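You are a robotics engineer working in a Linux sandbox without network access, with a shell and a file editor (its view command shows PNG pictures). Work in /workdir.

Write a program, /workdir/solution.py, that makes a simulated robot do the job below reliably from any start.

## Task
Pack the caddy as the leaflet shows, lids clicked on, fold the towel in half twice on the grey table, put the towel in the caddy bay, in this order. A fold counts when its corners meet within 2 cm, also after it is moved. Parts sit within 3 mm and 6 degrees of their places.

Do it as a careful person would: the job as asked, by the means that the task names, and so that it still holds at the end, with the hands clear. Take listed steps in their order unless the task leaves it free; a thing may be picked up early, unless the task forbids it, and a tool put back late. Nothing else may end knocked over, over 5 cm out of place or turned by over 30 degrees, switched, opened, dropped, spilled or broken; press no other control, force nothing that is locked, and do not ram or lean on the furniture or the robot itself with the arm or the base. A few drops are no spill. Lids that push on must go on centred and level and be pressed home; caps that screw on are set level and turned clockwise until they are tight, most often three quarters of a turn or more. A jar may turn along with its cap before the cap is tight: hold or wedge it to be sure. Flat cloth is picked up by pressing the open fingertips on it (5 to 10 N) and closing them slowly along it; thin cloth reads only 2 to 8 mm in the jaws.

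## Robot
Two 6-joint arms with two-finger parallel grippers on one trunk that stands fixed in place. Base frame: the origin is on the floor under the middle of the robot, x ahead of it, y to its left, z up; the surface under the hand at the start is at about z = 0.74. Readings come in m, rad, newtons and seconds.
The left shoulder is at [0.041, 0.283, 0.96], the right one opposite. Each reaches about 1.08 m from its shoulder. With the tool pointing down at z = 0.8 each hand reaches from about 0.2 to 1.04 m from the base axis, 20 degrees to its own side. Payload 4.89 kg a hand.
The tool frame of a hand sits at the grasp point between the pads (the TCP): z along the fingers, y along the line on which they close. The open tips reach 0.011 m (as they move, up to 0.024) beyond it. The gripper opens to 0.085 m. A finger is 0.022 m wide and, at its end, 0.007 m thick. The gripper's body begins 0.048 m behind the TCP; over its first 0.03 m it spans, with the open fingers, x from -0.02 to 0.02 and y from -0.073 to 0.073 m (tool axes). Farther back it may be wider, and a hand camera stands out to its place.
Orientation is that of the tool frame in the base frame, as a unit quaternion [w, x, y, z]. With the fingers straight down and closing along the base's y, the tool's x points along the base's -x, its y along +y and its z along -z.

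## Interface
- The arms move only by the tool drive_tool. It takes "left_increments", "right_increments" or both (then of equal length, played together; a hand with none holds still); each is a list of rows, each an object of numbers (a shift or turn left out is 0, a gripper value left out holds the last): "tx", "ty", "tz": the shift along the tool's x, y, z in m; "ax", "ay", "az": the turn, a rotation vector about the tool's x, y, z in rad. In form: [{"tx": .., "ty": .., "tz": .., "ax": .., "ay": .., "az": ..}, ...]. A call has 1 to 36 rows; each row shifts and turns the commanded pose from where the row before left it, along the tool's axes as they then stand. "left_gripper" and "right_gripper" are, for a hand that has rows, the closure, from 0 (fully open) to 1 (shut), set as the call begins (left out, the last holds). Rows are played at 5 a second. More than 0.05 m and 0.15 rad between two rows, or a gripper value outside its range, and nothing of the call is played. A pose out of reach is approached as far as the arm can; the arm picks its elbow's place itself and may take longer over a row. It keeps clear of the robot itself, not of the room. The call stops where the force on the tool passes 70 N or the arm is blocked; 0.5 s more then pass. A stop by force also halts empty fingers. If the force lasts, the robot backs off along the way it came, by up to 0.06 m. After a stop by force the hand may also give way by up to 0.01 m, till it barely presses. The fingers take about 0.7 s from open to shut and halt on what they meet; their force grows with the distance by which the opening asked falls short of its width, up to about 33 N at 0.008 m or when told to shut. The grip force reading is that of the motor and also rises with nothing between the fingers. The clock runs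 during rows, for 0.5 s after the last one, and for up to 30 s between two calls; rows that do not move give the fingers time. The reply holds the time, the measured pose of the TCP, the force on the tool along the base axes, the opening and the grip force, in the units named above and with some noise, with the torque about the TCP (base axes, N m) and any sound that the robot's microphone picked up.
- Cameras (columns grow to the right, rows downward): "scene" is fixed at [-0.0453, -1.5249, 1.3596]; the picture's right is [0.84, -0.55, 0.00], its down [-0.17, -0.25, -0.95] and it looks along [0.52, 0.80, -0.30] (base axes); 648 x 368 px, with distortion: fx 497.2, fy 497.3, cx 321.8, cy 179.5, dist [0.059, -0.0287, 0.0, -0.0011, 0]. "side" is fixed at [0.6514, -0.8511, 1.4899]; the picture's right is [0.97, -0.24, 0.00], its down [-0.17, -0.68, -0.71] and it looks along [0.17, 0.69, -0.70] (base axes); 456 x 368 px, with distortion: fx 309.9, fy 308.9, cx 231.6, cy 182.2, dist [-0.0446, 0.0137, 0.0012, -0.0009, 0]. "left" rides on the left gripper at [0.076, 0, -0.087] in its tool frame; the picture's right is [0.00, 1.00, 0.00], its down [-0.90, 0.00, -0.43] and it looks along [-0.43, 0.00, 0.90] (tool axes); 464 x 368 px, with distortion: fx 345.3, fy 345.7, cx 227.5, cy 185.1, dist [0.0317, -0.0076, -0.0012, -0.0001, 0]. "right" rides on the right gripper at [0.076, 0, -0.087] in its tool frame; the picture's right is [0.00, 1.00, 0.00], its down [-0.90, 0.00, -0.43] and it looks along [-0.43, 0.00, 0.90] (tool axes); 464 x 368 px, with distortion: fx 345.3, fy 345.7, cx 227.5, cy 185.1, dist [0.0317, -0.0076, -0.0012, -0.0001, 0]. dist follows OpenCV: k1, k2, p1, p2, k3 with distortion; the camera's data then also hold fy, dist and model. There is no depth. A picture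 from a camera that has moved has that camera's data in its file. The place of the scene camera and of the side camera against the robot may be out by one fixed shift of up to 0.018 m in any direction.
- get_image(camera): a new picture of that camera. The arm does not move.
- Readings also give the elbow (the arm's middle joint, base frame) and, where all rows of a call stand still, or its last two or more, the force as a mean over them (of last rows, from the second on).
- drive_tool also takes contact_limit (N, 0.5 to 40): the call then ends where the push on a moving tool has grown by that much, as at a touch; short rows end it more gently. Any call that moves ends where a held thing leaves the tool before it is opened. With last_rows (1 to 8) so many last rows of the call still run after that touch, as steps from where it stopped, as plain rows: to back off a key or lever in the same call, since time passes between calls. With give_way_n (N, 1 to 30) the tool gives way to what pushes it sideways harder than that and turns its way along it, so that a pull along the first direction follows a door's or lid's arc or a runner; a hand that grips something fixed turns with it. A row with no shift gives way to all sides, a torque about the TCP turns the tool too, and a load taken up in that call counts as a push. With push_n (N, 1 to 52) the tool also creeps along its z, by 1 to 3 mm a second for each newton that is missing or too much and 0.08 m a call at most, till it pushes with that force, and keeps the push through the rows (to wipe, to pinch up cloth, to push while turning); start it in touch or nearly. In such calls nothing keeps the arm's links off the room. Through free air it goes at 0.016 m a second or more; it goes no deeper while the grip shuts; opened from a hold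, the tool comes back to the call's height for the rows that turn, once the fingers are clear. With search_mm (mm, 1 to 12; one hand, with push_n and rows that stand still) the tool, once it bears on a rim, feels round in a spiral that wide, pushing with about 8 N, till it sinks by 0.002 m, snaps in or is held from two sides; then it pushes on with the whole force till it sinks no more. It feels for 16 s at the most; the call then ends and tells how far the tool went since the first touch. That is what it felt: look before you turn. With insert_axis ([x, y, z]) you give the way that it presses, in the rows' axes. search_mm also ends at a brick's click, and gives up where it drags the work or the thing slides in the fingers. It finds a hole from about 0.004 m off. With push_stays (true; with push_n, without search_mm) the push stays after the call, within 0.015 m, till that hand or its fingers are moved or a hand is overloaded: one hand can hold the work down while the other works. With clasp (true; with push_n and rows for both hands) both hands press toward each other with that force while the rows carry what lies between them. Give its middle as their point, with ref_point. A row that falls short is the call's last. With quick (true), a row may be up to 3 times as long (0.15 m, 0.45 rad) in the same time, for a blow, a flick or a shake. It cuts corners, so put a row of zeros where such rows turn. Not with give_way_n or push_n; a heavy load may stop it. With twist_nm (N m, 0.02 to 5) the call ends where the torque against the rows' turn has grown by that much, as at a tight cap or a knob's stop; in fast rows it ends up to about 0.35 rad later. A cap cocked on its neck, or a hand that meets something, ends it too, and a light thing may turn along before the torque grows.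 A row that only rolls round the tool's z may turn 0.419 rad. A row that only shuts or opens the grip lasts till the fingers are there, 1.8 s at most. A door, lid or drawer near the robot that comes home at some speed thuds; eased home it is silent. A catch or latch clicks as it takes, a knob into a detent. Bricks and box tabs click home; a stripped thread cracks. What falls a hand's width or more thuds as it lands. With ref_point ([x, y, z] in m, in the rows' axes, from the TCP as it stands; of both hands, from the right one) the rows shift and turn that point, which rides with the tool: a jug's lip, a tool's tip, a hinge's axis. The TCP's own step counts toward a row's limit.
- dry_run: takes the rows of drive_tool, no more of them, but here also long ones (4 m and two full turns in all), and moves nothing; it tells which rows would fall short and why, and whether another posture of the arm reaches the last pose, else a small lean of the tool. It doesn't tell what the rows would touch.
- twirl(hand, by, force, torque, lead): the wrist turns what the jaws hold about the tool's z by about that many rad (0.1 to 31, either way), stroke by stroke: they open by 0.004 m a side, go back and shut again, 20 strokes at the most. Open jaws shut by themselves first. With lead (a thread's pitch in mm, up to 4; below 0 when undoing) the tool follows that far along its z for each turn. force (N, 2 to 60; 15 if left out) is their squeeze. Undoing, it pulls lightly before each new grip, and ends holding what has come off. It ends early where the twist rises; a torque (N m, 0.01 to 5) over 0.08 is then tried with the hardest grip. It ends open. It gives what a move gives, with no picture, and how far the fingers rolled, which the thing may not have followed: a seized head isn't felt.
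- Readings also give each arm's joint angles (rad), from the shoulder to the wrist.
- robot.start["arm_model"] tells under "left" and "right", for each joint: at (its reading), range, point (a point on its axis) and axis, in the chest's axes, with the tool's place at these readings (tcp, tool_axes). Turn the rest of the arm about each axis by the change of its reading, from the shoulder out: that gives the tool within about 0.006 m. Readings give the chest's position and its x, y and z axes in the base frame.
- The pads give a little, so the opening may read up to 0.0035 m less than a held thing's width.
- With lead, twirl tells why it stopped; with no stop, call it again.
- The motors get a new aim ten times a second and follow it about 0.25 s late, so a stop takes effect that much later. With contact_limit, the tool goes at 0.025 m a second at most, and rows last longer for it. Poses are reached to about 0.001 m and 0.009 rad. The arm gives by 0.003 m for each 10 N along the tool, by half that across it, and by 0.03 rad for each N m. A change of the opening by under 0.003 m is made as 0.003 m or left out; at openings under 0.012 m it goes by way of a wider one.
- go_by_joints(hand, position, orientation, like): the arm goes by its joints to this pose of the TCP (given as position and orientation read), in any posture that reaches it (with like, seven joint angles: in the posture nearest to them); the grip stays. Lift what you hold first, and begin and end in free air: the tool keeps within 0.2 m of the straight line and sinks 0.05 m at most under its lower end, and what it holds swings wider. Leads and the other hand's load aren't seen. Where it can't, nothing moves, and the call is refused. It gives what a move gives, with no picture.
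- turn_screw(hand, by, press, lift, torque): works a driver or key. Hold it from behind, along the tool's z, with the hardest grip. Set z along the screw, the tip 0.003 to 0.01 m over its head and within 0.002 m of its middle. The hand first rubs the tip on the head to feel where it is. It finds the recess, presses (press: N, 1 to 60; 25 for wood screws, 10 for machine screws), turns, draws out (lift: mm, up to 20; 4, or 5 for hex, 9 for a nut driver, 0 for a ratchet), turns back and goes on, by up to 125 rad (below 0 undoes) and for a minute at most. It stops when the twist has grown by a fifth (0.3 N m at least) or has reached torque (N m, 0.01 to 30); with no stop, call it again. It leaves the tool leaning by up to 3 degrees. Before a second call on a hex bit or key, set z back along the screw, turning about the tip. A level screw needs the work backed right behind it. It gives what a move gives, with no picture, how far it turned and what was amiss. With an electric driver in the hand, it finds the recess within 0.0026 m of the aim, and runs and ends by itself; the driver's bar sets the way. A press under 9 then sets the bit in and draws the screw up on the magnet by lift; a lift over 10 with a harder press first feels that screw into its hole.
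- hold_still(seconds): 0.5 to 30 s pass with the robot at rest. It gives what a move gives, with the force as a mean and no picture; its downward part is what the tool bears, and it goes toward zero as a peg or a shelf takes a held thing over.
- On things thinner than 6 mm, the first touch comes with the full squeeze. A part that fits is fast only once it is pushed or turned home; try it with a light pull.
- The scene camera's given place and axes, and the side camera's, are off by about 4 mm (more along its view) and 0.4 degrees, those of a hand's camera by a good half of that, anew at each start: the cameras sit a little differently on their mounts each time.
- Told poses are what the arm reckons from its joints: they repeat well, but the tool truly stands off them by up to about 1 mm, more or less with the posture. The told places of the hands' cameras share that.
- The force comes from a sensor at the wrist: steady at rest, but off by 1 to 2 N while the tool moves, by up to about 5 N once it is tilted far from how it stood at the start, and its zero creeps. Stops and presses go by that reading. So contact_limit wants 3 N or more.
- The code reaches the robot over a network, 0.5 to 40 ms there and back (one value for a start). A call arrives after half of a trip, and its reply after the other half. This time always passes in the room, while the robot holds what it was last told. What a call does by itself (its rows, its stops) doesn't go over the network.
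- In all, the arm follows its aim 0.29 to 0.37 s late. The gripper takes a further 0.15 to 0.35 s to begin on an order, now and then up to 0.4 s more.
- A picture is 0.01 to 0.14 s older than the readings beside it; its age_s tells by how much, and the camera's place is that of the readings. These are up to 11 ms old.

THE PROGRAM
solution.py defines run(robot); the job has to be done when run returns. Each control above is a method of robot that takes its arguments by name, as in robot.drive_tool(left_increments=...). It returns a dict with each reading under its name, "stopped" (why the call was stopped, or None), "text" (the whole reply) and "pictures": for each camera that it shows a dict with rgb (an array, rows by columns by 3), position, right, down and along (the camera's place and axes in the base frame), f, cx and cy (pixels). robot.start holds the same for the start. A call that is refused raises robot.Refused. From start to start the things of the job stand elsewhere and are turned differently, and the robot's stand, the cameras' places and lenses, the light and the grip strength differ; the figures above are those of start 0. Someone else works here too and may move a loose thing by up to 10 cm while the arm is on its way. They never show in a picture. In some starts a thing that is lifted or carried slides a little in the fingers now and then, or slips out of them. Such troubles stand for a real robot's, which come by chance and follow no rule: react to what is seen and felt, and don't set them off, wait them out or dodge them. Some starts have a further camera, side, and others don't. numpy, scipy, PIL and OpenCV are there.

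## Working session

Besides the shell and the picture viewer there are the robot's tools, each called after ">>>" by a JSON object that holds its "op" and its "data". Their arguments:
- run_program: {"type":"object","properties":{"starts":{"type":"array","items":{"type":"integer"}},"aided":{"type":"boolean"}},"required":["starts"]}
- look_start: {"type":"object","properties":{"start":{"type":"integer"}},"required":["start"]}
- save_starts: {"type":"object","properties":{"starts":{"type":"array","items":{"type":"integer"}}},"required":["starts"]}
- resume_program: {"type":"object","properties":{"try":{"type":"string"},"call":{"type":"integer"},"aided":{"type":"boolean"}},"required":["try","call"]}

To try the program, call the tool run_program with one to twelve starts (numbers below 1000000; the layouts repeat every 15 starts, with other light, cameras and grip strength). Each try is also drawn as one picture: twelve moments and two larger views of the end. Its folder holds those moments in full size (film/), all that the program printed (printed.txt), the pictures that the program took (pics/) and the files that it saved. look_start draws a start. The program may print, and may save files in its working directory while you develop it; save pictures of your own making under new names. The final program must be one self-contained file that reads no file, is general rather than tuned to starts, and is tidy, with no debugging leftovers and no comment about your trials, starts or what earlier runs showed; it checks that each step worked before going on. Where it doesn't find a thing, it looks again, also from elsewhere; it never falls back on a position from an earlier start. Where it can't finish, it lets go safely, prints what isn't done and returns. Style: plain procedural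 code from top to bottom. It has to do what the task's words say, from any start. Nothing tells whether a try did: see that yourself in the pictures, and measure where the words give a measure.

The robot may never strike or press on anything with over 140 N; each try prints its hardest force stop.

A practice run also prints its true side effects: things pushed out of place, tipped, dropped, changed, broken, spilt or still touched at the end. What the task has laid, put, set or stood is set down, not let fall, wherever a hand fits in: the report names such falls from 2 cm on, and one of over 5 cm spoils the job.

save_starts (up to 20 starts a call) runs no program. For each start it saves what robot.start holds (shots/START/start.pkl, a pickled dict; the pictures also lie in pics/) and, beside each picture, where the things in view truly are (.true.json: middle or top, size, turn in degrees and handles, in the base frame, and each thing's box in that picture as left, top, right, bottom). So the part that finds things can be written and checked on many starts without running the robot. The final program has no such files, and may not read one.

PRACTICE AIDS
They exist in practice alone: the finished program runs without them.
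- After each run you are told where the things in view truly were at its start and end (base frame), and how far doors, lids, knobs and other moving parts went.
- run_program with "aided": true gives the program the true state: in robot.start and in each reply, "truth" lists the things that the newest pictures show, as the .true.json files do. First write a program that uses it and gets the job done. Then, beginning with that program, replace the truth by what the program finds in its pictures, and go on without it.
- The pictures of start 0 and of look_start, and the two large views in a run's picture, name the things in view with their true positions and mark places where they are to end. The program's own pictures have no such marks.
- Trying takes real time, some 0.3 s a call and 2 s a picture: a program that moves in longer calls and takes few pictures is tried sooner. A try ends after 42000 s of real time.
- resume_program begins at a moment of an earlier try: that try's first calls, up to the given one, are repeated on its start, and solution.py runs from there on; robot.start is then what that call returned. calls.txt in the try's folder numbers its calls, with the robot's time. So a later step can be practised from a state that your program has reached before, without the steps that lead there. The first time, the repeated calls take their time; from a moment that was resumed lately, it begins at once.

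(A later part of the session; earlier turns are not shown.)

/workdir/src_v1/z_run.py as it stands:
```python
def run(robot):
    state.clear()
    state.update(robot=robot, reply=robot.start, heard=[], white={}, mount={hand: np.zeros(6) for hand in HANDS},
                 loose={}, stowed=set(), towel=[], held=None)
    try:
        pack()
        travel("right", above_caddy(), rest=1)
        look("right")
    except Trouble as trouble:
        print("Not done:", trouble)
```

```bash
cd /workdir && cat src/d_pack.py
```

```text
# ---------------------------------------------------------------- keeping clear

def obstacles(without=None):
    """What stands on the table, as rounded upright blocks: x, y, heading, half sides, rounding, top."""
    caddy, rack = state["caddy"], state["rack"]
    parts = [(-0.0945, 0.0, 0.002, 0.1375, BAY_TOP), (0.0, 0.136, 0.096, 0.002, BAY_TOP),
             (0.0, -0.136, 0.096, 0.002, BAY_TOP), (ROW_X, 0.0, 0.0355, 0.1375, ROW_TOP),
             (ROW_X, 0.0, 0.02, PITCH, CADDY_FLOOR + DIVIDER_HEIGHT), (*POCKET, 0.039, 0.03, TABLE + 0.0125)]
    blocks = [(*placed(caddy, part[:2]), caddy[2], *part[2:4], 0.0, part[4]) for part in parts]
    blocks.append((*rack, 0.02, 0.047, 0.0, RACK_TOP))
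    blocks += [(rack[0] + 0.1 + behind, rack[1] - 0.075, 0.0, 0.1, 0.225, 0.0, TABLE + height)
               for behind, height in ((0.095, 0.03), (0.12, 0.1), (0.15, 0.3))]
    blocks += [(*place, *SIZES[thing[0]][:3], ground(place) + SIZES[thing[0]][3])
               for thing, place in state["loose"].items() if thing != without]
    for kind, colour in state["stowed"]:
        if kind in ("bottle", "lid"):
            radius, top = (0.028, CADDY_FLOOR + BOTTLE_HEIGHT) if kind == "bottle" else (0.02, LID_SEAT + SPOUT_TOP)
            blocks.append((*compartment(colour), 0.0, 0.0, radius, top))
    blocks += [(*point, 0.0, 0.0, 0.0, 0.02, TABLE + 0.05) for point in state["towel"]]
    return np.array(blocks)


def beside(blocks, points):
    """How far each point is from each block, seen from above."""
    offsets = points[..., None, :2] - blocks[:, :2]
    sides = np.stack([(offsets * heading(blocks[:, 2] + turn).T).sum(-1) for turn in (0.0, np.pi / 2)], -1)
    return length(np.maximum(np.abs(sides) - blocks[:, 3:5], 0.0)) - blocks[:, 5]


def hand_balls(opening):
    """The hand as balls (x, y, z, radius) in the tool frame; the last eight are the fingertips."""
    tip = tip_reach(opening)
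    balls = [(0.0, 0.0, -0.09, 0.042), (0.0, 0.0, -0.14, 0.045), (0.0, 0.0, -0.19, 0.05), (0.0, 0.0, -0.242, 0.06),
             (0.082, 0.0, -0.095, 0.028), (0.045, 0.0, -0.115, 0.02)]
    for side in (-1, 1):
        balls += [(0.0, side * 0.05, -0.063, 0.023), (0.0, side * (opening / 4 + 0.031), -0.036, 0.017),
                  (0.0, side * (opening / 2 + 0.01), tip - 0.032, 0.013)]
    balls += [(x, side * (opening / 2 + 0.0035), tip - z, 0.005) for side in (-1, 1) for x in (-0.007, 0.007)
              for z in (0.004, 0.016)]
    return np.array(balls)


def clearance(blocks, hand, pose, opening):
    """The least room between the hand with its wrist and the things or the table."""
    balls = hand_balls(opening)
    points = np.vstack([wrist_joints(hand, pose)[1:], pose[:3] + balls[:, :3] @ tool_axes(pose).T])
    radii = np.array([0.06, 0.06, *balls[:, 3]])
    level, above = beside(blocks, points), points[:, 2:] - blocks[:, 6]
    apart = np.where((level > 0) & (above > 0), np.hypot(level, above), np.maximum(level, above)).min(1)
    return min((apart - radii).min(), (points[:, 2] - radii - TABLE)[:-8].min())


def least_heights(poses, margin):
    """How high the TCP has to be at each pose for the hand and its load to pass over everything."""
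    held = state["held"]
    blocks = obstacles(held["thing"])
    balls = np.vstack([hand_balls(held["width"])[:-4], held["load"]])
    offsets = balls[:, :3] @ np.swapaxes(tool_axes(poses), 1, 2)
    near = beside(blocks, poses[:, None, :3] + offsets) < balls[:, 3:] + margin
    under = np.array([*balls[:-1, 3], 0.0]) - offsets[..., 2]
    return np.maximum((np.where(near, blocks[:, 6], 0.0).max(-1) + under).max(-1), TABLE + under[:, -1]) + 0.015


def carry(goal):
    """Take what a hand holds to a pose: low over the table, and round the things rather than over them."""
    hand = state["held"]["hand"]
    start = pose_of(hand)

    def poses_at(points):
        gone, left = length(points - start[:2]), length(points - goal[:2])
        poses = start + np.outer(gone / (gone + left + 1e-9), goal - start)
        poses[:, :2] = points
        return poses

    grid = plan_grid((start + goal) / 2, *(np.abs(goal - start)[:2] / 2 + 0.16), 0.01)
    points = grid.reshape(-1, 2)
    heights = np.concatenate([least_heights(poses_at(line), 0.02) for line in grid])
    too_far = length(points - PAN_AXIS[hand][:2]) - length(np.array([start, goal])[:, :2] - PAN_AXIS[hand][:2]).max()
    toll = 40 * (heights - heights.min()) + 100 * np.maximum(too_far, 0) + 100 * np.maximum(0.66 - points[:, 0], 0)
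    first, last = (np.argmin(length(points - pose[:2])) for pose in (start, goal))
    links = cKDTree(points).query_pairs(0.015, output_type="ndarray").T
    costs = length(points[links[0]] - points[links[1]]) * (1 + toll[links].mean(0))
    onward = dijkstra(coo_matrix((costs, links), shape=(len(points),) * 2), False, last, True)[1]
    way = [first]
    while way[-1] != last:
        way.append(onward[way[-1]])
    way = np.array([start[:2]] * 3 + list(points[way[1:-1]]) + [goal[:2]] * 3)
    poses = poses_at(np.vstack([start[:2], uniform_filter1d(way, 5, axis=0, mode="nearest")[1:-1], goal[:2]]))
    heights = maximum_filter1d(least_heights(poses, 0.008), 3)
    heights[-1] = max(heights[-1], goal[2])
    apart = length(poses[:, None, :2] - poses[:, :2])
    poses[:, 2] = (heights - 2 * apart).max(1)
    step = 0.016 if state["held"]["thing"][0] == "bottle" else 0.03
    move(hand, *(within_reach(hand, pose, 0.004) for pose in [*poses[:-1:2], poses[-1]]), step=step, rest=1)
    if abs(reading(hand, "opening") - state["held"]["width"]) > 0.006:
        state["held"] = None
        raise Trouble("what the hand held slipped out of the fingers")


def travel(hand, goal, height=0.96, **options):
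    """Take an empty hand to a pose by way of a height at which it clears everything."""
    here = pose_of(hand)
    ways = [within_reach(hand, at_height(pose, height)) for pose in (here, goal) if pose[2] < height - 0.005]
    move(hand, *ways, goal, **options)


def overview_pose(hand):
    return pose_at((0.62, 0.30, 1.2), -35 * DEGREE, 5 * DEGREE) if hand == "left" else pose_at((0.7, -0.4, 1.2))


# ---------------------------------------------------------------- taking stock

def lookouts():
    """Poses from which the right hand's camera sees the table, part by part."""
    return [pose_at((x, y, z), yaw * DEGREE, tilt * DEGREE) for x, y, z, yaw, tilt in (
        (0.70, -0.45, 1.2, 0, 0), (0.74, -0.16, 1.18, 0, 10), (0.72, -0.66, 1.18, 0, 5), (0.84, -0.3, 1.1, 20, 10),
        (0.66, -0.08, 1.15, 35, 10), (0.6, -0.35, 1.25, 0, -10))]


def search_for(name, finder, first=()):
    """Look from one pose after another until the finder makes out its thing."""
    for pose in [*first, *lookouts()]:
        travel("right", within_reach("right", pose), rest=1, opening=FULL_OPENING)
        found = finder(look("right"))
        if found is not None:
            return found
    raise Trouble(f"can't find the {name}")


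def above_caddy(yaw=0.0):
    middle = placed(state["caddy"], (0.04, -0.01))
    return pose_at((*(middle - 0.04 * heading(yaw)), 1.1), yaw)


def calibrate():
    """See the caddy from three sides and from close by, and learn from it how the right camera sits."""
    views = []
    for pose in (above_caddy(np.pi / 2), above_caddy(), above_caddy(-np.pi / 2),
                 pose_at((*placed(state["caddy"], (0.1, 0.0)), 0.97), -np.pi / 2),
                 pose_at((*placed(state["caddy"], (0.1, 0.0)), 0.97), state["caddy"][2])):
        move("right", pose, rest=2)
        views.append(look("right"))
    place, _, share = fit(views, caddy_shape(), "blue", state["caddy"], (12, 6, 3, 2), "xyhm")
    if share < 0.6:
        state["mount"]["right"] = np.zeros(6)
        raise Trouble("the views of the caddy don't agree")
    state["caddy"] = place


def track_caddy(view):
    """Make sure, as far as a view shows it, that the caddy stands where it was; a good view measures it anew."""
    view = caddy_only(view)
    shown = len(outline(view, caddy_shape(), state["caddy"])[0])
    place, _, share = fit([view], caddy_shape(), "blue", state["caddy"], (8, 4, 2.5))
    note("track", place - state["caddy"], shown, share)
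    if shown > 25 and share < 0.3:
        raise Trouble("the caddy isn't where it was seen")
    if shown > 45 and share > 0.75:
        state["caddy"] = place


def refind_caddy():
    state["caddy"] = search_for("caddy", find_caddy, [above_caddy()])


def locate(things):
    """Look over the table until the things are seen, noting all that lies about; gives those that were."""
    views, seen = [look("left")], set()
    towel = find_towel(views[0], 0.025)
    if towel is not None:
        state["towel"] = towel
    for pose in lookouts()[1:]:
        travel("right", within_reach("right", pose), rest=1, opening=FULL_OPENING)
        views = [look("right"), *views[-2:]]
        for thing in [(kind, colour) for kind in ("bottle", "lid") for colour in COLOURS] + [WATCH]:
            if thing not in state["stowed"] | seen:
                place = find_watch(views[0]) if thing == WATCH else find_round(views, *thing)
                if place is not None:
                    state["loose"][thing] = place
                    seen.add(thing)
        if seen.issuperset(things):
            break
    return [thing for thing in things if thing in seen]


# ---------------------------------------------------------------- dividers

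def holding_divider(place, above=0.0):
    """The pose of the hand that holds an upright divider by its faces."""
    return tips_at((*place[:2], CADDY_FLOOR + DIVIDER_HEIGHT - DIVIDER_GRIP + above), place[2], 15 * DEGREE, 0.003)


def racked_dividers():
    rack = state["rack"]
    side_view = pose_at((*placed(rack, (-0.02, 0.0)), 0.94), rack[2] - np.pi / 2)
    travel("right", within_reach("right", side_view), rest=2, opening=FULL_OPENING)
    return find_dividers(look("right"), rack)


def pick_divider(place):
    """Take a divider out of the rack and lift it clear of the others."""
    grasp = holding_divider(place)
    move("right", within_reach("right", at_height(grasp, 0.94)), raised(grasp, 0.04), opening=0.02, rest=1)
    again, _, share = fit([look("right")], divider_shape(CADDY_FLOOR), "light", place, (4, 2.5), "y")
    if share < 0.35 or length(again[:2] - place[:2]) > 0.002:
        raise Trouble("the divider isn't where it was seen")
    if feel("right", grasp, 6.0):
        raise Trouble("the fingers met something over the rack")
    settle("right", grasp)
    if not 0.0005 < set_jaws("right", 0.0) < 0.006:
        set_jaws("right", 0.02)
        raise Trouble("missed the divider")
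    state["held"] = {"hand": "right", "thing": DIVIDER, "opening": 0.016, "groove": place}
    move("right", raised(grasp, 0.03), within_reach("right", raised(grasp, 0.088), 0.004), step=0.02)


def lower_divider(seat, rim):
    """Feel the held divider into the slot at a place, whose rim has this height, and let it go there."""
    entry = rim - CADDY_FLOOR
    for aside in ((0, 0), (-2, 0), (2, 0), (-4, 0), (4, 0), (0, -1.7), (0, 1.7), (-6, 0), (6, 0)):
        place = (*placed(seat, np.array(aside) / 1000), seat[2])
        move("right", at_height(pose_of("right"), holding_divider(place, entry + 0.008)[2]),
             holding_divider(place, entry + 0.008), rest=1)
        settle("right", holding_divider(place, entry + 0.008))
        feel("right", holding_divider(place, entry - 0.012), 6.0, 0.002)
        note("divider at", aside, (pose_of("right") - holding_divider(seat, entry))[:3] * 1000, reading("right", "force"))
        if pose_of("right")[2] < holding_divider(place, entry - 0.0045)[2]:
            break
    else:
        raise Trouble("the divider doesn't enter its slot")
    feel("right", holding_divider(place, -0.006), 10.0, 0.005)
    if pose_of("right")[2] > holding_divider(seat, 0.0015)[2]:
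        wait(["right"], 10, push_n=20, insert_axis=[float(value) for value in -tool_axes(pose_of("right"))[2]])
    short = pose_of("right")[2] - holding_divider(seat)[2]
    note("divider short", short, reading("right", "force"))
    if short > 0.012:
        raise Trouble("the divider sticks in its slot")
    release()
    move("right", at_height(pose_of("right"), 0.87))
    return short


def insert_divider(y):
    dividers = racked_dividers()
    if not dividers:
        state["rack"] = search_for("rack", find_rack)
        raise Trouble("no divider seen in the rack")
    pick_divider(dividers[0])

    def seat():
        return np.array([*placed(state["caddy"], (ROW_X, y)), state["caddy"][2]])

    move("right", holding_divider(seat(), 0.088), holding_divider(seat(), 0.072), step=0.025, rest=1)
    track_caddy(look("right"))
    if lower_divider(seat(), ROW_TOP) > 0.0015:
        top = tips_at((*seat()[:2], CADDY_FLOOR + DIVIDER_HEIGHT), seat()[2], 0.0, 0.0)
        move("right", raised(top, 0.02), opening=0.0, rest=3)
        feel("right", raised(top, -0.006), 8.0, 0.002)
        note("divider top", pose_of("right")[2] - top[2])
        if pose_of("right")[2] > top[2] + 0.002:
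            wait(["right"], 10, push_n=30)


# ---------------------------------------------------------------- picking up and setting down

def name_of(thing):
    return " ".join(thing[::-1])


def grasp_for(thing, place, yaw, tilt):
    """The pose that grasps a thing, the opening to come with and the width to be found."""
    point = place[:2]
    if thing[0] == "bottle":
        opening, width = 0.06, NECK
        ahead, z = 0.009 * np.sin(tilt), 0.127 + 0.009 * np.sin(tilt) ** 2
    elif thing[0] == "lid":
        opening, width = 0.066, LID_WIDTH
        ahead, z = 0.012 * np.sin(tilt), 0.003 + 0.011 * abs(np.sin(tilt))
    else:
        across = abs(wrapped(yaw - place[2], np.pi)) < np.pi / 4
        opening, width = (0.066, WATCH_WIDTH) if across else (0.078, WATCH_LENGTH)
        ahead, z = 0.0, 0.003 + 0.011 * abs(np.sin(tilt)) if across or tilt else 0.0145
    return tips_at((*(point + ahead * heading(yaw)), ground(place) + z), yaw, tilt, width), opening, width


def plan_grasp(thing):
    """The cost, hand, yaw and tilt of the best grasp on a thing, and whether it can go into the caddy so."""
    place, blocks, plans = state["loose"][thing], obstacles(thing), []
    for hand in HANDS:
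        outward = outward_yaw(hand, place)
        if thing == WATCH:
            ways = [(wrapped(place[2] + k * np.pi / 2), tilt) for k in range(4) for tilt in range(-48, 49, 8)]
        else:
            ways = [(outward + turn * DEGREE, tilt) for turn in range(-90, 91, 15)
                    for tilt in (0, 8, 16, 24, 32, 40, 44, 48, 52, 56, 60)]
            ways += [(outward + turn * DEGREE, -tilt) for turn in (-155, 155) for tilt in range(24, 61, 4)]
        for yaw, tilt in ways:
            pose, opening, width = grasp_for(thing, place, yaw, tilt * DEGREE)
            spare = min(spare_reach(hand, pose), spare_reach(hand, backed(pose, 0.045)))
            if spare < 0.005 or abs(yaw) > 170 * DEGREE:
                continue
            room = min(clearance(blocks, hand, backed(pose, back), opening) for back in (0.0, 0.025, 0.05))
            direct = hand == "right" and (0 <= tilt <= 40 if thing[0] == "bottle" else tilt == 0 and width != WATCH_WIDTH)
            cost = (abs(tilt) + 10 * abs(yaw - outward) + 100 * (not direct) + 2000 * max(0.0, 0.016 - spare)
                    + 3000 * max(0.0, 0.015 - room) + 40000 * max(0.0, 0.004 - room))
            plans.append((cost, hand, yaw, tilt * DEGREE, direct))
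    return min(plans, default=(np.inf, None, 0.0, 0.0, False))


def sight(view, thing):
    """A thing's place from close by, or None if it isn't about where it was."""
    place = state["loose"][thing]
    if thing == WATCH:
        fitted, _, share = fit([view], display_shape(ground(place)), "light", place, (12, 6, 2.5))
        return fitted if share > 0.7 else find_watch(view, ground(place))
    fitted, _, share = fit([view], round_part(thing[0], ground(place)), thing[1], place, (24, 10, 4, 2.5), "xy")
    return fitted if share > 0.25 else find_round([view], *thing)


def close_on(hand, thing, place, yaw, tilt, opening=None):
    """Come down on a thing from just above it and grip it."""
    grasp, usual, width = grasp_for(thing, place, yaw, tilt)
    opening = opening or usual
    move(hand, backed(grasp, 0.035), opening=opening)
    if feel(hand, grasp, 5.0, 0.005):
        move(hand, backed(grasp, 0.045))
        raise Trouble(f"the fingers met something at the {name_of(thing)}")
    settle(hand, grasp)
    if not -0.0055 < set_jaws(hand, width - 0.008) - width < 0.006:
        set_jaws(hand, opening)
        move(hand, backed(grasp, 0.045))
        raise Trouble(f"missed the {name_of(thing)}")
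    foot = (np.array([*place[:2], ground(place)]) - grasp[:3]) @ tool_axes(grasp)
    state["held"] = {"hand": hand, "thing": thing, "width": width, "opening": opening, "turn": yaw - place[2],
                     "tilt": tilt, "load": (*foot, np.hypot(*SIZES[thing[0]][:2]) + SIZES[thing[0]][2])}


def pick(thing):
    """Grasp a thing; True if it can go into the caddy in that grip."""
    for _ in range(4):
        _, hand, yaw, tilt, direct = plan_grasp(thing)
        if hand is None:
            raise Trouble(f"the {name_of(thing)} is out of reach")
        other = HANDS[hand == "left"]
        if length((pose_of(other) - overview_pose(other))[:3]) > 0.01:
            travel(other, overview_pose(other))
        travel(hand, backed(grasp_for(thing, state["loose"][thing], yaw, tilt)[0], 0.045), opening=0.08, rest=1)
        place = sight(look(hand), thing)
        if place is None:
            raise Trouble(f"the {name_of(thing)} isn't where it was seen")
        change, state["loose"][thing] = place - state["loose"][thing], place
        if length(change[:2]) < 0.012 and abs(wrapped(change[2])) < 0.15:
            close_on(hand, thing, place, yaw + wrapped(change[2]), tilt)
            return direct
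    raise Trouble(f"the {name_of(thing)} doesn't stay in place")


def release(opening=None):
    held, state["held"] = state["held"], None
    set_jaws(held["hand"], opening or held["opening"])
    state["loose"].pop(held["thing"], None)


def put_down():
    """Set what a hand holds on a free spot where the right hand can take it from straight above."""
    hand, thing, tilt = (state["held"][key] for key in ("hand", "thing", "tilt"))
    blocks, here = obstacles(thing), pose_of(hand)
    spots = plan_grid((0.78, state["rack"][1] + 0.15), 0.1, 0.45, 0.01).reshape(-1, 2)
    room = np.minimum(beside(blocks, spots).min(1), 0.085)
    for spot in spots[np.argsort(0.05 * (length(spots - state["caddy"][:2]) + length(spots - here[:2])) - room)]:
        yaw = np.clip(here[5] + outward_yaw(hand, spot) - outward_yaw(hand, here), -170 * DEGREE, 170 * DEGREE)
        place = np.array([*spot, wrapped(yaw - state["held"]["turn"]) if thing == WATCH else 0.0])
        pose, opening, _ = grasp_for(thing, place, yaw, tilt)
        if (spare_reach("right", raised(grasp_for(thing, place, 0.0, 0.0)[0], 0.045)) > 0.025
                and spare_reach(hand, raised(pose, 0.1)) > 0.01 and clearance(blocks, hand, pose, opening) > 0.004):
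            break
    else:
        raise Trouble("no free spot on the table")
    carry(raised(pose, 0.012))
    feel(hand, raised(pose, -0.015), 4.0)
    release()
    state["loose"][thing] = place
    move(hand, backed(pose_of(hand), 0.05))


def fetch(thing):
    """End with the thing in the right hand, in a grip that suits the caddy."""
    for _ in range(3):
        if pick(thing):
            return
        put_down()
    raise Trouble(f"no good grip on the {name_of(thing)}")


# ---------------------------------------------------------------- bottles, lids and stopwatch

def compartment(colour, aside=(0.0, 0.0)):
    y = (1.5 - state["order"].index(colour)) * PITCH
    return np.array([*placed(state["caddy"], np.add((ROW_X, y), aside)), state["caddy"][2]])


def stow_bottle(colour):
    thing = ("bottle", colour)
    fetch(thing)
    tilt = state["held"]["tilt"]

    def standing(above=0.0):
        return raised(grasp_for(thing, compartment(colour), state["caddy"][2], tilt)[0], above)

    carry(standing(0.088))
    track_caddy(look("right"))
    move("right", standing(0.086))
    for last in (False, False, True):
        feel("right", standing(-0.008), 4.0, 0.005)
        note("bottle short", pose_of("right")[2] - standing()[2], reading("right", "force"))
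        if pose_of("right")[2] > standing(0.015)[2]:
            move("right", standing(0.088), step=0.02)
            raise Trouble("the bottle doesn't go into its compartment")
        release(0.054)
        state["stowed"].add(thing)
        move("right", backed(standing(), 0.045), rest=1)
        place, _, share = fit([look("right")], bottle_shape(CADDY_FLOOR)[-4:], colour, compartment(colour),
                              (14, 5, 2.5), "xy")
        off = relative(compartment(colour), place) * (share > 0.25)
        note("bottle off", off, share)
        state["mouth"][colour] = off
        if length(off) < 0.0018 or last:
            return
        close_on("right", thing, place, place[2], tilt, 0.054)
        move("right", raised(pose_of("right"), 0.003), standing(0.003), rest=1)
        settle("right", standing(0.003))


def press_lid(mouth):
    """Press a lid home with a fingertip on either side of its spout."""
    top = tips_at((*mouth[:2], LID_SEAT + LID_HEIGHT), mouth[2], 0.0, 0.024)
    move("right", raised(top, 0.01))
    set_jaws("right", 0.024)
    feel("right", raised(top, -0.006), 5.0, 0.002)
    note("lid top", pose_of("right")[2] - top[2], reading("right", "force"))
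    for push in (25, 40, 52, 52):
        if "snap" not in state["heard"]:
            wait(["right"], 8, push_n=push)
            note("lid press", push, pose_of("right")[2] - top[2], reading("right", "force"))
    home = "snap" in state["heard"] or pose_of("right")[2] < top[2] + 0.0008
    follow({"right": [raised(top, 0.03)]}, openings={"right": 0.03})
    move("right", raised(top, 0.035))
    return home


def click_lid(colour):
    thing = ("lid", colour)
    fetch(thing)

    def on_bottle(above=0.0):
        mouth = compartment(colour, state["mouth"][colour])
        return raised(grasp_for(thing, mouth, mouth[2], 0.0)[0], BOTTLE_HEIGHT + above)

    carry(on_bottle(0.02))
    track_caddy(look("right"))
    move("right", on_bottle(0.008), rest=1)
    settle("right", on_bottle(0.008))
    state["heard"] = ""
    feel("right", on_bottle(-0.018), 6.0, 0.002)
    note("lid touch", pose_of("right")[2] - on_bottle()[2], reading("right", "force"))
    wait(["right"], 6, push_n=16)
    note("lid push", pose_of("right")[2] - on_bottle()[2], reading("right", "force"))
    if not on_bottle(-0.022)[2] < pose_of("right")[2] < on_bottle(-0.005)[2]:
        move("right", on_bottle(0.02), step=0.01)
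        raise Trouble("the lid doesn't go onto its bottle")
    release(0.058)
    state["stowed"].add(thing)
    if "snap" not in state["heard"] and not press_lid(compartment(colour, state["mouth"][colour])):
        print("Not done: no click from the", name_of(thing))


def stow_watch():
    state["loose"][WATCH] = search_for("stopwatch", find_watch)
    fetch(WATCH)
    turn = wrapped(state["held"]["turn"])

    def pocket(aside=0.0):
        return np.array([*placed(state["caddy"], np.add(POCKET, (0.0, aside))), state["caddy"][2]])

    def lying(above=0.0, aside=0.0):
        return raised(grasp_for(WATCH, pocket(aside), pocket()[2] + turn, 0.0)[0], above)

    carry(lying(0.05, -0.006))
    meant, foot = pocket(-0.006), CADDY_FLOOR + pose_of("right")[2] - lying()[2]
    place, _, share = fit([look("right")], display_shape(foot), "light", meant, (12, 6, 2.5))
    note("watch in hand", place - meant, share)
    off = np.array([*(meant - place)[:2], 0.0, 0.0, 0.0, meant[2] - place[2]]) * (share > 0.6)
    if not feel("right", lying(0.016, -0.006) + off, 4.0):
        for aside in (0.0, -0.0015, 0.0015):
            move("right", lying(0.016, aside) + off, rest=1)
            settle("right", lying(0.016, aside) + off)
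            feel("right", lying(-0.006, aside) + off, 4.0, 0.003)
            note("watch short", aside, pose_of("right")[2] - lying()[2], reading("right", "force"))
            if pose_of("right")[2] < lying(0.004)[2]:
                break
    if pose_of("right")[2] > lying(0.006)[2]:
        move("right", lying(0.05, -0.006), step=0.02)
        raise Trouble("the stopwatch doesn't go into its pocket")
    release()
    move("right", lying(0.06), rest=1)
    state["loose"][WATCH] = pocket()
    place = sight(look("right"), WATCH)
    travel("right", above_caddy(), rest=1, opening=FULL_OPENING)
    track_caddy(look("right"))
    note("watch off", None if place is None else place - pocket())
    if place is None or length((place - pocket())[:2]) > 0.0025 or abs(wrapped(place[2] - pocket()[2])) > 5 * DEGREE:
        raise Trouble("the stopwatch doesn't lie right in its pocket")


def stow_next(kind, step):
    wanted = [(kind, colour) for colour in COLOURS if (kind, colour) not in state["stowed"]]
    if wanted:
        seen = locate(wanted)
        if not seen:
            raise Trouble(f"can't find a {kind}")
        step(min(seen, key=lambda thing: plan_grasp(thing)[0])[1])


def let_go():
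    """Put whatever a hand holds down in a safe place."""
    try:
        if state["held"] and state["held"]["thing"] == DIVIDER:
            groove = state["held"]["groove"]
            move("right", at_height(pose_of("right"), holding_divider(groove, 0.088)[2]),
                 within_reach("right", holding_divider(groove, 0.088), 0.004), step=0.025)
            lower_divider(groove, RACK_TOP)
        elif state["held"]:
            put_down()
    except Trouble:
        if state["held"]:
            feel(state["held"]["hand"], at_height(pose_of(state["held"]["hand"]), TABLE + 0.02), 4.0)
            release()


def attempt(step, *arguments, tries=5):
    for _ in range(tries):
        try:
            return step(*arguments)
        except Trouble as trouble:
            print("Trying again:", trouble)
            let_go()
            travel("left", overview_pose("left"))
            refind_caddy()
    raise Trouble("gave up after several tries")


def pack():
    move_hands({hand: [at_height(pose_of(hand), 1.1), overview_pose(hand)] for hand in HANDS},
               openings={hand: FULL_OPENING for hand in HANDS})
    state["caddy"] = search_for("caddy", find_caddy)
    attempt(calibrate)
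    behind = pose_at((*placed(state["caddy"], (0.12, 0.02)), 1.05), 0.0, 15 * DEGREE)
    state["rack"] = search_for("rack", find_rack, [behind])
    reading_pose = pose_at((*placed(state["rack"], (-0.08, -0.06)), 1.03), 0.0, 30 * DEGREE)
    state["order"] = search_for("plan on the leaflet", read_leaflet,
                                [reading_pose, shifted(reading_pose, (0.04, -0.06, 0.0))])
    for y in (-PITCH, 0.0, PITCH):
        attempt(insert_divider, y)
    for _ in COLOURS:
        attempt(stow_next, "bottle", stow_bottle)
    for _ in COLOURS:
        attempt(stow_next, "lid", click_lid)
    attempt(stow_watch)
```

```bash
cd /workdir && cat src/e_towel.py src/z_run.py src/dev.py tl.sh off.py
```

```text
# ---------------------------------------------------------------- handling cloth

TOWEL_LENGTH, TOWEL_WIDTH = 0.41, 0.28
DIAGONAL = np.hypot(TOWEL_LENGTH, TOWEL_WIDTH)
TABLE_EDGE = 0.605
SIDE = {"left": 1, "right": -1}


def cloth_pose(hand, point, height, yaw, lean=(0.0, 0.0), opening=0.004):
    """The pose with the fingertips at a height over a table point, leaning outward as far as the reach needs."""
    pose = np.array([*point[:2], TABLE + height, *lean, yaw])
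    outward = unit(pose[:2] - PAN_AXIS[hand][:2])
    for _ in range(50):
        if spare_reach(hand, backed(pose, tip_reach(opening))) >= 0.012:
            break
        pose[3:5] += DEGREE * outward
    return within_reach(hand, backed(pose, tip_reach(opening)), 0.008)


def closing_along(way, about):
    """The yaw, near a given one, at which the fingers close along a level direction."""
    return about + wrapped(bearing(way) - np.pi / 2 - about, np.pi)


def over(hands, height):
    """For each hand, its pose with the fingertips at least this high."""
    return {hand: cloth_pose(hand, tips_of(hand), max(height, tips_of(hand)[2] - TABLE), pose_of(hand)[5])
            for hand in hands}


def corner_near(view, point):
    corners = towel_corners(*towel_outline(view))
    return min(corners, key=lambda corner: length(corner["tip"] - point), default=None)


def pinch(grips, bite=0.035, opening=0.048, look_again=True, style=0):
    """Pinch the towel at its edge: one finger holds it down while the other sweeps the edge up against it.

    Each grip is a point of the edge, the way into the cloth and a yaw to stay near.
    """
    hands = list(grips)
    yaws = {hand: closing_along(way, about) for hand, (_, way, about) in grips.items()}
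    above = over(hands, 0.13)
    move_hands({hand: [above[hand], cloth_pose(hand, point, 0.13, yaws[hand])] for hand, (point, _, _) in grips.items()},
               openings={hand: FULL_OPENING for hand in hands}, rest=1)
    pins = {}
    for hand, (point, way, _) in grips.items():
        if look_again:
            corner = corner_near(look(hand), point)
            note("close look", hand, point, None if corner is None else ((corner["tip"] - point) * 1000, corner["angle"] / DEGREE))
            if corner is None or length(corner["tip"] - point) > 0.03:
                raise Trouble("the towel's corner isn't where it was seen")
            point = corner["tip"]
        pins[hand] = point + bite * way

    def jaws(hand, width, height, tilt=0.0):
        way = grips[hand][1]
        return cloth_pose(hand, pins[hand] - width / 2 * np.cos(tilt) * way, height - width / 2 * np.sin(tilt), yaws[hand],
                          tilt * way, width)

    move_hands({hand: [jaws(hand, opening, 0.04)] for hand in hands}, openings={hand: opening for hand in hands})
    follow({hand: [jaws(hand, opening, 0.02)] for hand in hands}, step=0.02)
    wait(hands, 8, push_n=7)
    thick = {hand: tips_of(hand)[2] - TABLE for hand in hands}
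    note("pressed", thick, [reading(hand, "force") for hand in hands])
    if style == 1:
        for width in (opening * 2 / 3, opening / 3, 0.0):
            wait(hands, 2, width, push_n=9)
    else:
        for width in np.linspace(opening, 0.0, 5)[0 if max(thick.values()) > 0.0045 else 1:]:
            tilts = {hand: np.arcsin(np.clip((thick[hand] - 0.002) / (width + 0.007), 0.0, 0.5)) * (thick[hand] > 0.0045) for hand in hands}
            follow({hand: [jaws(hand, width, thick[hand], tilts[hand])] for hand in hands}, rest=1, push_n=7,
                   openings={hand: width for hand in hands})
            note("  step", width, [(reading(hand, "opening"), (tips_of(hand) - (*pins[hand], TABLE)) * 1000, reading(hand, "force")) for hand in hands])
    state["pinching"] |= set(hands)
    peek("pinched")
    check_pinch()
    return {hand: pins[hand] for hand in hands}


def check_pinch():
    note("holding", [(hand, reading(hand, "opening")) for hand in state["pinching"]])
    if any(reading(hand, "opening") < 0.0015 for hand in state["pinching"]):
        raise Trouble("the towel isn't in the fingers")


def haul(paths, step=0.04, rest=0):
    """Move the hands that hold the towel."""
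    if not follow(paths, step=step, rest=rest):
        raise Trouble("the towel slipped or caught: " + state["reply"]["stopped"])
    check_pinch()


def unpinch(hands, opening=0.04):
    state["pinching"] -= set(hands)
    wait(hands, 2, opening)
    peek("opened")
    move_hands({hand: [raised(pose_of(hand), 0.03), over([hand], 0.1)[hand]] for hand in hands}, step=0.025)


def stand_by(hand):
    """Where a hand waits while the other works on the towel."""
    return pose_at((0.47, state["middle"] + SIDE[hand] * 0.38, 1.02), -SIDE[hand] * 55 * DEGREE, 20 * DEGREE)


def survey(y):
    """The towel's outline, seen from above by the left hand."""
    above = over(HANDS, 0.22)
    move_hands({"left": [above["left"], cloth_pose("left", (0.67, y), 0.36, 0.0)], "right": [above["right"], stand_by("right")]},
               openings={hand: FULL_OPENING for hand in HANDS}, rest=1)
    return towel_outline(look("left"))


def rectangle(points):
    """The corners of the least rectangle round points (near right, far right, far left, near left), and how full it is."""
    corners = cv2.boxPoints(cv2.minAreaRect(points.astype(np.float32))).astype(float)
    corners = corners[np.argsort(wrapped(bearing((corners - corners.mean(0)).T)))]
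    return corners, cv2.contourArea(points.astype(np.float32)) / cv2.contourArea(corners.astype(np.float32))


def sides(corners):
    return length(corners[1] - corners[0]), length(corners[3] - corners[0])


# ---------------------------------------------------------------- spreading the towel

def trail():
    """Let the towel hang from the left hand and draw it out along the table; gives its trailing corner."""
    y, yaw = state["middle"], pose_of("left")[5]
    here = tips_of("left")
    haul({"left": [cloth_pose("left", here, 0.06, yaw), cloth_pose("left", (0.72, here[1] - 0.1), DIAGONAL - 0.03, 0.0),
                   cloth_pose("left", (0.7, y - 0.17), DIAGONAL - 0.01, 0.0)]}, rest=3)
    peek("hang")
    haul({"left": [cloth_pose("left", (0.72, y + 0.22), 0.1, 0.0), cloth_pose("left", (0.72, y + 0.29), 0.04, 0.0)]})
    move("right", cloth_pose("right", (0.66, y - 0.14), 0.26, 0.0), rest=1)
    points, seen = towel_outline(look("right"))
    peek("trailed")
    return points[np.argmax(length(points - tips_of("left")[:2]) * seen)], points


def drape(span, drop, y):
    """With both hands holding corners this far apart, draw the hanging towel over the table's edge onto it."""
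    yaws = {hand: -SIDE[hand] * 45 * DEGREE for hand in HANDS}

    def stations(*stops):
        return {hand: [cloth_pose(hand, (x, y + SIDE[hand] * span / 2), height, yaws[hand]) for x, height in stops] for hand in HANDS}

    haul({hand: [pose] for hand, pose in over(HANDS, 0.06).items()})
    haul(stations((0.68, drop + 0.02), (TABLE_EDGE - 0.04, drop + 0.02), (TABLE_EDGE - 0.04, drop - 0.09)), rest=1)
    peek("hang2")
    end = TABLE_EDGE + 0.025 + drop
    haul(stations((0.7, 0.1), (end - 0.04, 0.025), (end, 0.008)), step=0.035)
    peek("draped")


def inward(points, tip):
    """The way into the cloth from a corner of its outline."""
    return unit(unit(points[np.abs(length(points - tip) - 0.03) < 0.005] - tip).mean(0))


def spread(points, seen):
    y = state["middle"]
    corners = towel_corners(points, seen)
    note("heap corners", [(corner["tip"], round(corner["angle"] / DEGREE), round(corner["crooked"] * 1000, 1)) for corner in corners])
    if not corners:
        raise Trouble("no corner of the towel in view")
    tip = min(corners, key=lambda corner: corner["angle"] + 150 * corner["crooked"])["tip"]
    for _ in range(3):
        pinch({"left": (tip, inward(points, tip), 0.0)})
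        tip, points = trail()
        note("trail length", length(tip - tips_of("left")[:2]), tip)
        if length(tip - tips_of("left")[:2]) > DIAGONAL - 0.09:
            break
        unpinch(["left"])
        move("right", stand_by("right"))
    pinch({"right": (tip, inward(points, tip), 0.0)})
    drape(DIAGONAL - 0.09, 0.2, y + 0.06)
    unpinch(["right"])
    move("right", cloth_pose("right", (0.66, y - 0.06), 0.28, 0.0), opening=FULL_OPENING, rest=1)
    points, seen = towel_outline(look("right"))
    corners = towel_corners(points, seen)
    held = tips_of("left")[:2]
    note("triangle corners", [(corner["tip"], length(corner["tip"] - held), round(corner["angle"] / DEGREE), round(corner["crooked"] * 1000, 1)) for corner in corners])
    corner = min(corners, key=lambda corner: abs(length(corner["tip"] - held) - (TOWEL_LENGTH - 0.025)), default=None)
    if corner is None or abs(length(corner["tip"] - held) - (TOWEL_LENGTH - 0.025)) > 0.045:
        raise Trouble("can't make out the towel's long edge")
    pinch({"right": (corner["tip"], inward(points, corner["tip"]), 45 * DEGREE)})
    drape(TOWEL_LENGTH - 0.06, TOWEL_WIDTH - 0.025, y)
    unpinch(HANDS)


# ---------------------------------------------------------------- folding

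def turn_over(pins, ways, edge, mate, height, end_tilt):
    """Swing the pinched edge over the towel's middle and lay it on the opposite one; each edge is given by its ends."""
    across, along = (unit(line[1] - line[0]) for line in (edge, mate))
    onward = unit(mate.mean(0) - edge.mean(0))
    frames = [np.array([line, np.sign(np.linalg.det([line, onward])) * np.array([-line[1], line[0]])]) for line in (across, along)]
    mirror = frames[0].T @ np.diag([1.0, -1.0]) @ frames[1]
    size, paths = length(mate.mean(0) - edge.mean(0)), {}
    for hand, pin in pins.items():
        start, goal = pose_of(hand), mate.mean(0) + (pin - edge.mean(0)) @ mirror
        turn, lean = wrapped(bearing(-ways[hand] @ mirror) - bearing(ways[hand])), end_tilt * ways[hand] @ mirror
        low = tips_of(hand)[2] - TABLE
        paths[hand] = [cloth_pose(hand, pin + share * (goal - pin), low + share * (height - low) + 0.42 * length(goal - pin) * np.sin(angle),
                                  start[5] + share * turn, start[3:5] + share * (lean - start[3:5]))
                       for angle in np.linspace(0, np.pi, 13)[1:] for share in [(1 - np.cos(angle)) / 2]]
        note("goal", hand, goal, "mate", mate)
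    haul({hand: path[:6] for hand, path in paths.items()})
    peek("mid")
    haul({hand: path[6:] for hand, path in paths.items()}, rest=1)
    peek("over")
    unpinch(list(pins))


def true_rectangle(points, seen):
    """The outline's own corners, where they are plain, in the order of its rectangle."""
    box, full = rectangle(points)
    tips = [corner["tip"] for corner in towel_corners(points, seen)]
    corners = np.array([min([tip for tip in tips if length(tip - point) < 0.025], key=lambda tip: length(tip - point), default=point) for point in box])
    note("rectangle", sides(box), full, corners.tolist(), "all seen", seen.mean())
    return corners, full


def do_towel():
    k = int(np.argmin(length(np.array(BAYS) - state["bay0"])))
    state["middle"] = y = max(0.08, placed(state["caddy"], [(-0.096, 0.1375), (0.165, 0.1375)])[:, 1].max() + 0.33)
    note("layout", k, "middle", y)
    outline = survey(state["towel"][:, 1].mean())
    peek("heap")
    for _ in range(2):
        try:
            spread(*outline)
        except Trouble as trouble:
            note("spread trouble", trouble)
            if state["pinching"]:
                move_hands({hand: [cloth_pose(hand, (0.8, tips_of(hand)[1]), 0.03, pose_of(hand)[5])] for hand in state["pinching"]})
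                unpinch(list(state["pinching"]))
        outline = survey(y)
        peek("flat")
        corners, full = true_rectangle(*outline)
        if full > 0.9 and sides(corners)[1] > 0.37:
            break
    else:
        raise Trouble("not flat")
    ways = {"left": unit(unit(corners[3] - corners[2]) + unit(corners[1] - corners[2])),
            "right": unit(unit(corners[0] - corners[1]) + unit(corners[2] - corners[1]))}
    pins = pinch({"left": (corners[2], ways["left"], -0.8), "right": (corners[1], ways["right"], 0.8)}, bite=0.032, opening=0.044, style=k // 2 % 2)
    turn_over(pins, ways, corners[[1, 2]], corners[[0, 3]], 0.01 + 0.004 * (k % 2), 30 * DEGREE * (k % 2))
    corners, full = true_rectangle(*survey(y))
    peek("fold1")
    along, across = unit(corners[0] - corners[3]), unit(corners[2] - corners[3])
    edge = np.array([corners[3], corners[3] + 0.14 * across])
    mate = np.array([corners[0], corners[0] + 0.14 * across])
    style = k % 3
    size = dict(bite=0.058, opening=0.07) if style == 2 else dict(bite=0.04, opening=0.055)
    point, way = (corners[3], unit(along + across)) if k // 3 % 2 == 0 else (corners[3] + 0.05 * across, along)
    note("fold 2 variant", style, k // 3 % 2)
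    pins = pinch({"left": (point, way, 0.4)}, look_again=False, style=style, **size)
    turn_over(pins, {"left": way}, edge, mate, 0.022, 30 * DEGREE)
    corners, full = true_rectangle(*survey(y - 0.1))
    peek("fold2")
    along, across = unit(corners[3] - corners[0]), unit(corners[1] - corners[0])
    point, way = (corners[0], unit(along + across)) if k < 6 else (corners[0] + 0.055 * across, along)
    move("left", stand_by("left"))
    pin = pinch({"right": (point, way, 0.0)}, look_again=False, style=style, **size)["right"]
    spot = np.array([(pin - corners[0]) @ across - 0.07, (pin - corners[0]) @ along - 0.1])
    start = pose_of("right")
    yaw = start[5] + wrapped(state["caddy"][2] - bearing(across))
    high = length(spot - (0.07 if k < 6 else spot[0], 0.1))
    far = np.array([0.04 if k < 6 else spot[0], 0.085])
    haul({"right": [cloth_pose("right", pin + 0.02 * way, 0.06, start[5]), cloth_pose("right", pin + 0.1 * way, high + 0.06, yaw)]}, rest=1)
    peek("hang4")
    haul({"right": [cloth_pose("right", placed(state["caddy"], far), high + 0.06, yaw), cloth_pose("right", placed(state["caddy"], far), high + 0.01, yaw)]}, rest=2)
    peek("above bay")
    haul({"right": [cloth_pose("right", placed(state["caddy"], spot + 0.2 * (far - spot)), 0.07, yaw), cloth_pose("right", placed(state["caddy"], spot), 0.022, yaw)]}, step=0.025)
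    peek("in bay")
    unpinch(["right"])
    travel("right", above_caddy(), rest=1, opening=FULL_OPENING)
    corners, full = true_rectangle(*towel_outline(look("right"), TABLE + 0.015))
    note("in caddy frame", relative(state["caddy"], corners).tolist())
    peek("end")
def run(robot):
    state.clear()
    state.update(robot=robot, reply=robot.start, heard="", white={}, mount={hand: np.zeros(6) for hand in HANDS},
                 loose={}, stowed=set(), mouth={}, towel=[], held=None, pinching=set())
    try:
        pack()
        do_towel()
    except Trouble as trouble:
        print("Not done:", trouble)


# ======== development only
import pickle as _pk, time as _time, sys as _sys, builtins as _bi
np.set_printoptions(precision=4, suppress=True, linewidth=200)
_LOG=open('log.txt','w'); _N=[0,0]
def print(*a):
    t=state.get('reply',{}).get('t',0)
    s=' '.join(('%.4f'%x if isinstance(x,(float,np.floating)) else str(x)) for x in a).replace('np.float64','').replace('np.float32','')
    _LOG.write('[%6.1f c%d] %s\n'%(t,_N[1],s)); _LOG.flush()
    if s.startswith('Not done'): _bi.print(s)
note=print
def _stack(): 
    f=_sys._getframe(2); o=[]
    while f and f.f_code.co_name!='run':
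        if f.f_code.co_name not in('w','attempt','move_hands','follow','drive','<lambda>','stow_next','pack'): o.append(f.f_code.co_name)
        f=f.f_back
    return '<'.join(o[:4])
class _R:
    def __init__(s,r): s.r=r; s.start=r.start; s.Refused=r.Refused
    def drive_tool(s,**k):
        _N[1]+=1; r=s.r.drive_tool(**k)
        ex=[l for l in r['text'].split('\n') if not l.startswith(('left','right','chest','t:'))]
        ex=[l[:260] for l in ex if 'changed by as much as was asked' not in l]
        if ex: state['reply']=r; print('   !',_stack(),ex)
        return r
    def get_image(s,camera):
        _N[1]+=1; r=s.r.get_image(camera=camera); _N[0]+=1
        tag=_stack().split('<'); tag=tag[1] if tag[0]=='look' and len(tag)>1 else tag[0]
        st={k:v for k,v in state.items() if k not in('robot','reply')}
        _pk.dump((r['pictures'][camera],r.get('truth'),{k:v for k,v in state['reply'].items() if k not in('pictures','truth')},st),open('%03d_%s_%s.pkl'%(_N[1],camera,tag),'wb'))
        state['truth']=r.get('truth')
        return r
    def __getattr__(s,n): return getattr(s.r,n)
def _trace(n,show=True):
    f=globals()[n]
    def w(*a,**k):
        r=f(*a,**k)
        print(n,*[x for x in a if isinstance(x,(str,tuple,float))],'->',r if show else '')
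        return r
    w.__name__=n; globals()[n]=w
for _n in ('find_caddy','find_rack','find_dividers','read_leaflet','pick','sight'): _trace(_n)
_cal=calibrate
def calibrate():
    _cal(); print('calibrated',state['caddy'],state['mount']['right']*1000)
_run=run
_pack=pack
def pack():
    tr=state['robot'].start.get('truth') or []
    for t in tr:
        if t['name']=='caddy bay': state['bay0']=np.array(t['top'][:2])
        if t['name']=='towel': state['tw']=t
    _pack(); print('PACKED')
def run(robot):
    t=_time.time()
    try: _run(_R(robot))
    except Exception:
        import traceback; print(traceback.format_exc()); raise
    finally: print('wall',_time.time()-t)
_att=attempt
def attempt(step,*a,**k):
    try: return _att(step,*a,tries=3)
    except Trouble as t: print('GAVE UP',t)
BAYS=[[0.73,-0.37],[0.73,-0.416],[0.737,-0.403],[0.735,-0.448],[0.736,-0.449],[0.741,-0.31],[0.74,-0.318],[0.741,-0.36],[0.726,-0.389],[0.716,-0.497],[0.731,-0.341],[0.743,-0.307],[0.724,-0.372],[0.732,-0.45],[0.723,-0.309]]
def peek(tag):
    if 'truth' not in state['robot'].start: return
    idle=[h for h in HANDS if tips_of(h)[0]<0.6 and tips_of(h)[2]>0.95 and h not in state['pinching']]
    t=[]
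    for cam in idle[:1]+['scene']:
        _N[1]+=1; r=state['robot'].r.get_image(camera=cam)
        cv2.imwrite('%03d_%s_%s.png'%(_N[1],cam,tag.replace(' ','')),r['pictures'][cam]['rgb'][:,:,::-1] if cam=='scene' else r['pictures'][cam]['rgb'][::-1,::-1,::-1])
        t=[x for x in r['truth'] if x['name']=='towel']
        if t: break
    if t:
        c=np.array(t[0]['own_corners']); d=np.round(1000*length(c[:,None]-c)[np.triu_indices(4,1)]).astype(int)
        print('PEEK',tag,np.round(1000*(c-[0,0,TABLE])).astype(int).tolist(),'d',d.tolist(),'open',t[0]['lies_open'],'top',round(1000*(t[0]['top_z']-TABLE)),'tips',[np.round(1000*(tips_of(h)-[0,0,TABLE])).astype(int).tolist() for h in HANDS if h in state['pinching']])
    else: print('PEEK',tag,'not seen')
#!/bin/bash
# towel log: tl.sh run start [pattern]
sed -n '/PACKED/,$p' runs/$1_start$2/log.txt | grep -E "${3:-.}" | sed -E 's/array\(//g; s/([0-9]\.[0-9]{3})[0-9]+/\1/g; s/, /,/g; s/ +/ /g' | cut -c1-${4:-230}
import pickle,cv2,numpy as np,glob,sys
np.set_printoptions(precision=4,suppress=True,linewidth=200)
exec(open('/workdir/final.py').read())
from mont import mont
def lv(f):
    pic,truth,reply,st=pickle.load(open(f,'rb'))
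    state.clear(); state.update(st); state['reply']=reply
    hand=f.split('/')[-1].split('_')[1]
    return make_view(pic,hand,pose_of(hand),float(reading(hand,'opening'))),truth
def img(view,k=2):
    im=np.clip(view['rgb'][:,:,::-1],0,255).astype(np.uint8)
    return cv2.resize(im,None,fx=k,fy=k,interpolation=cv2.INTER_CUBIC)
def dots(im,px,col=(0,255,255),k=2,r=1):
    for p in np.reshape(px,(-1,2)):
        if np.isfinite(p).all() and np.abs(p).max()<5000: cv2.circle(im,tuple(np.round(((p+.5)*k-.5)*8).astype(int)),r*8,col,-1,shift=3)
def tr(truth,name): return [t for t in truth if name in t['name']]
```

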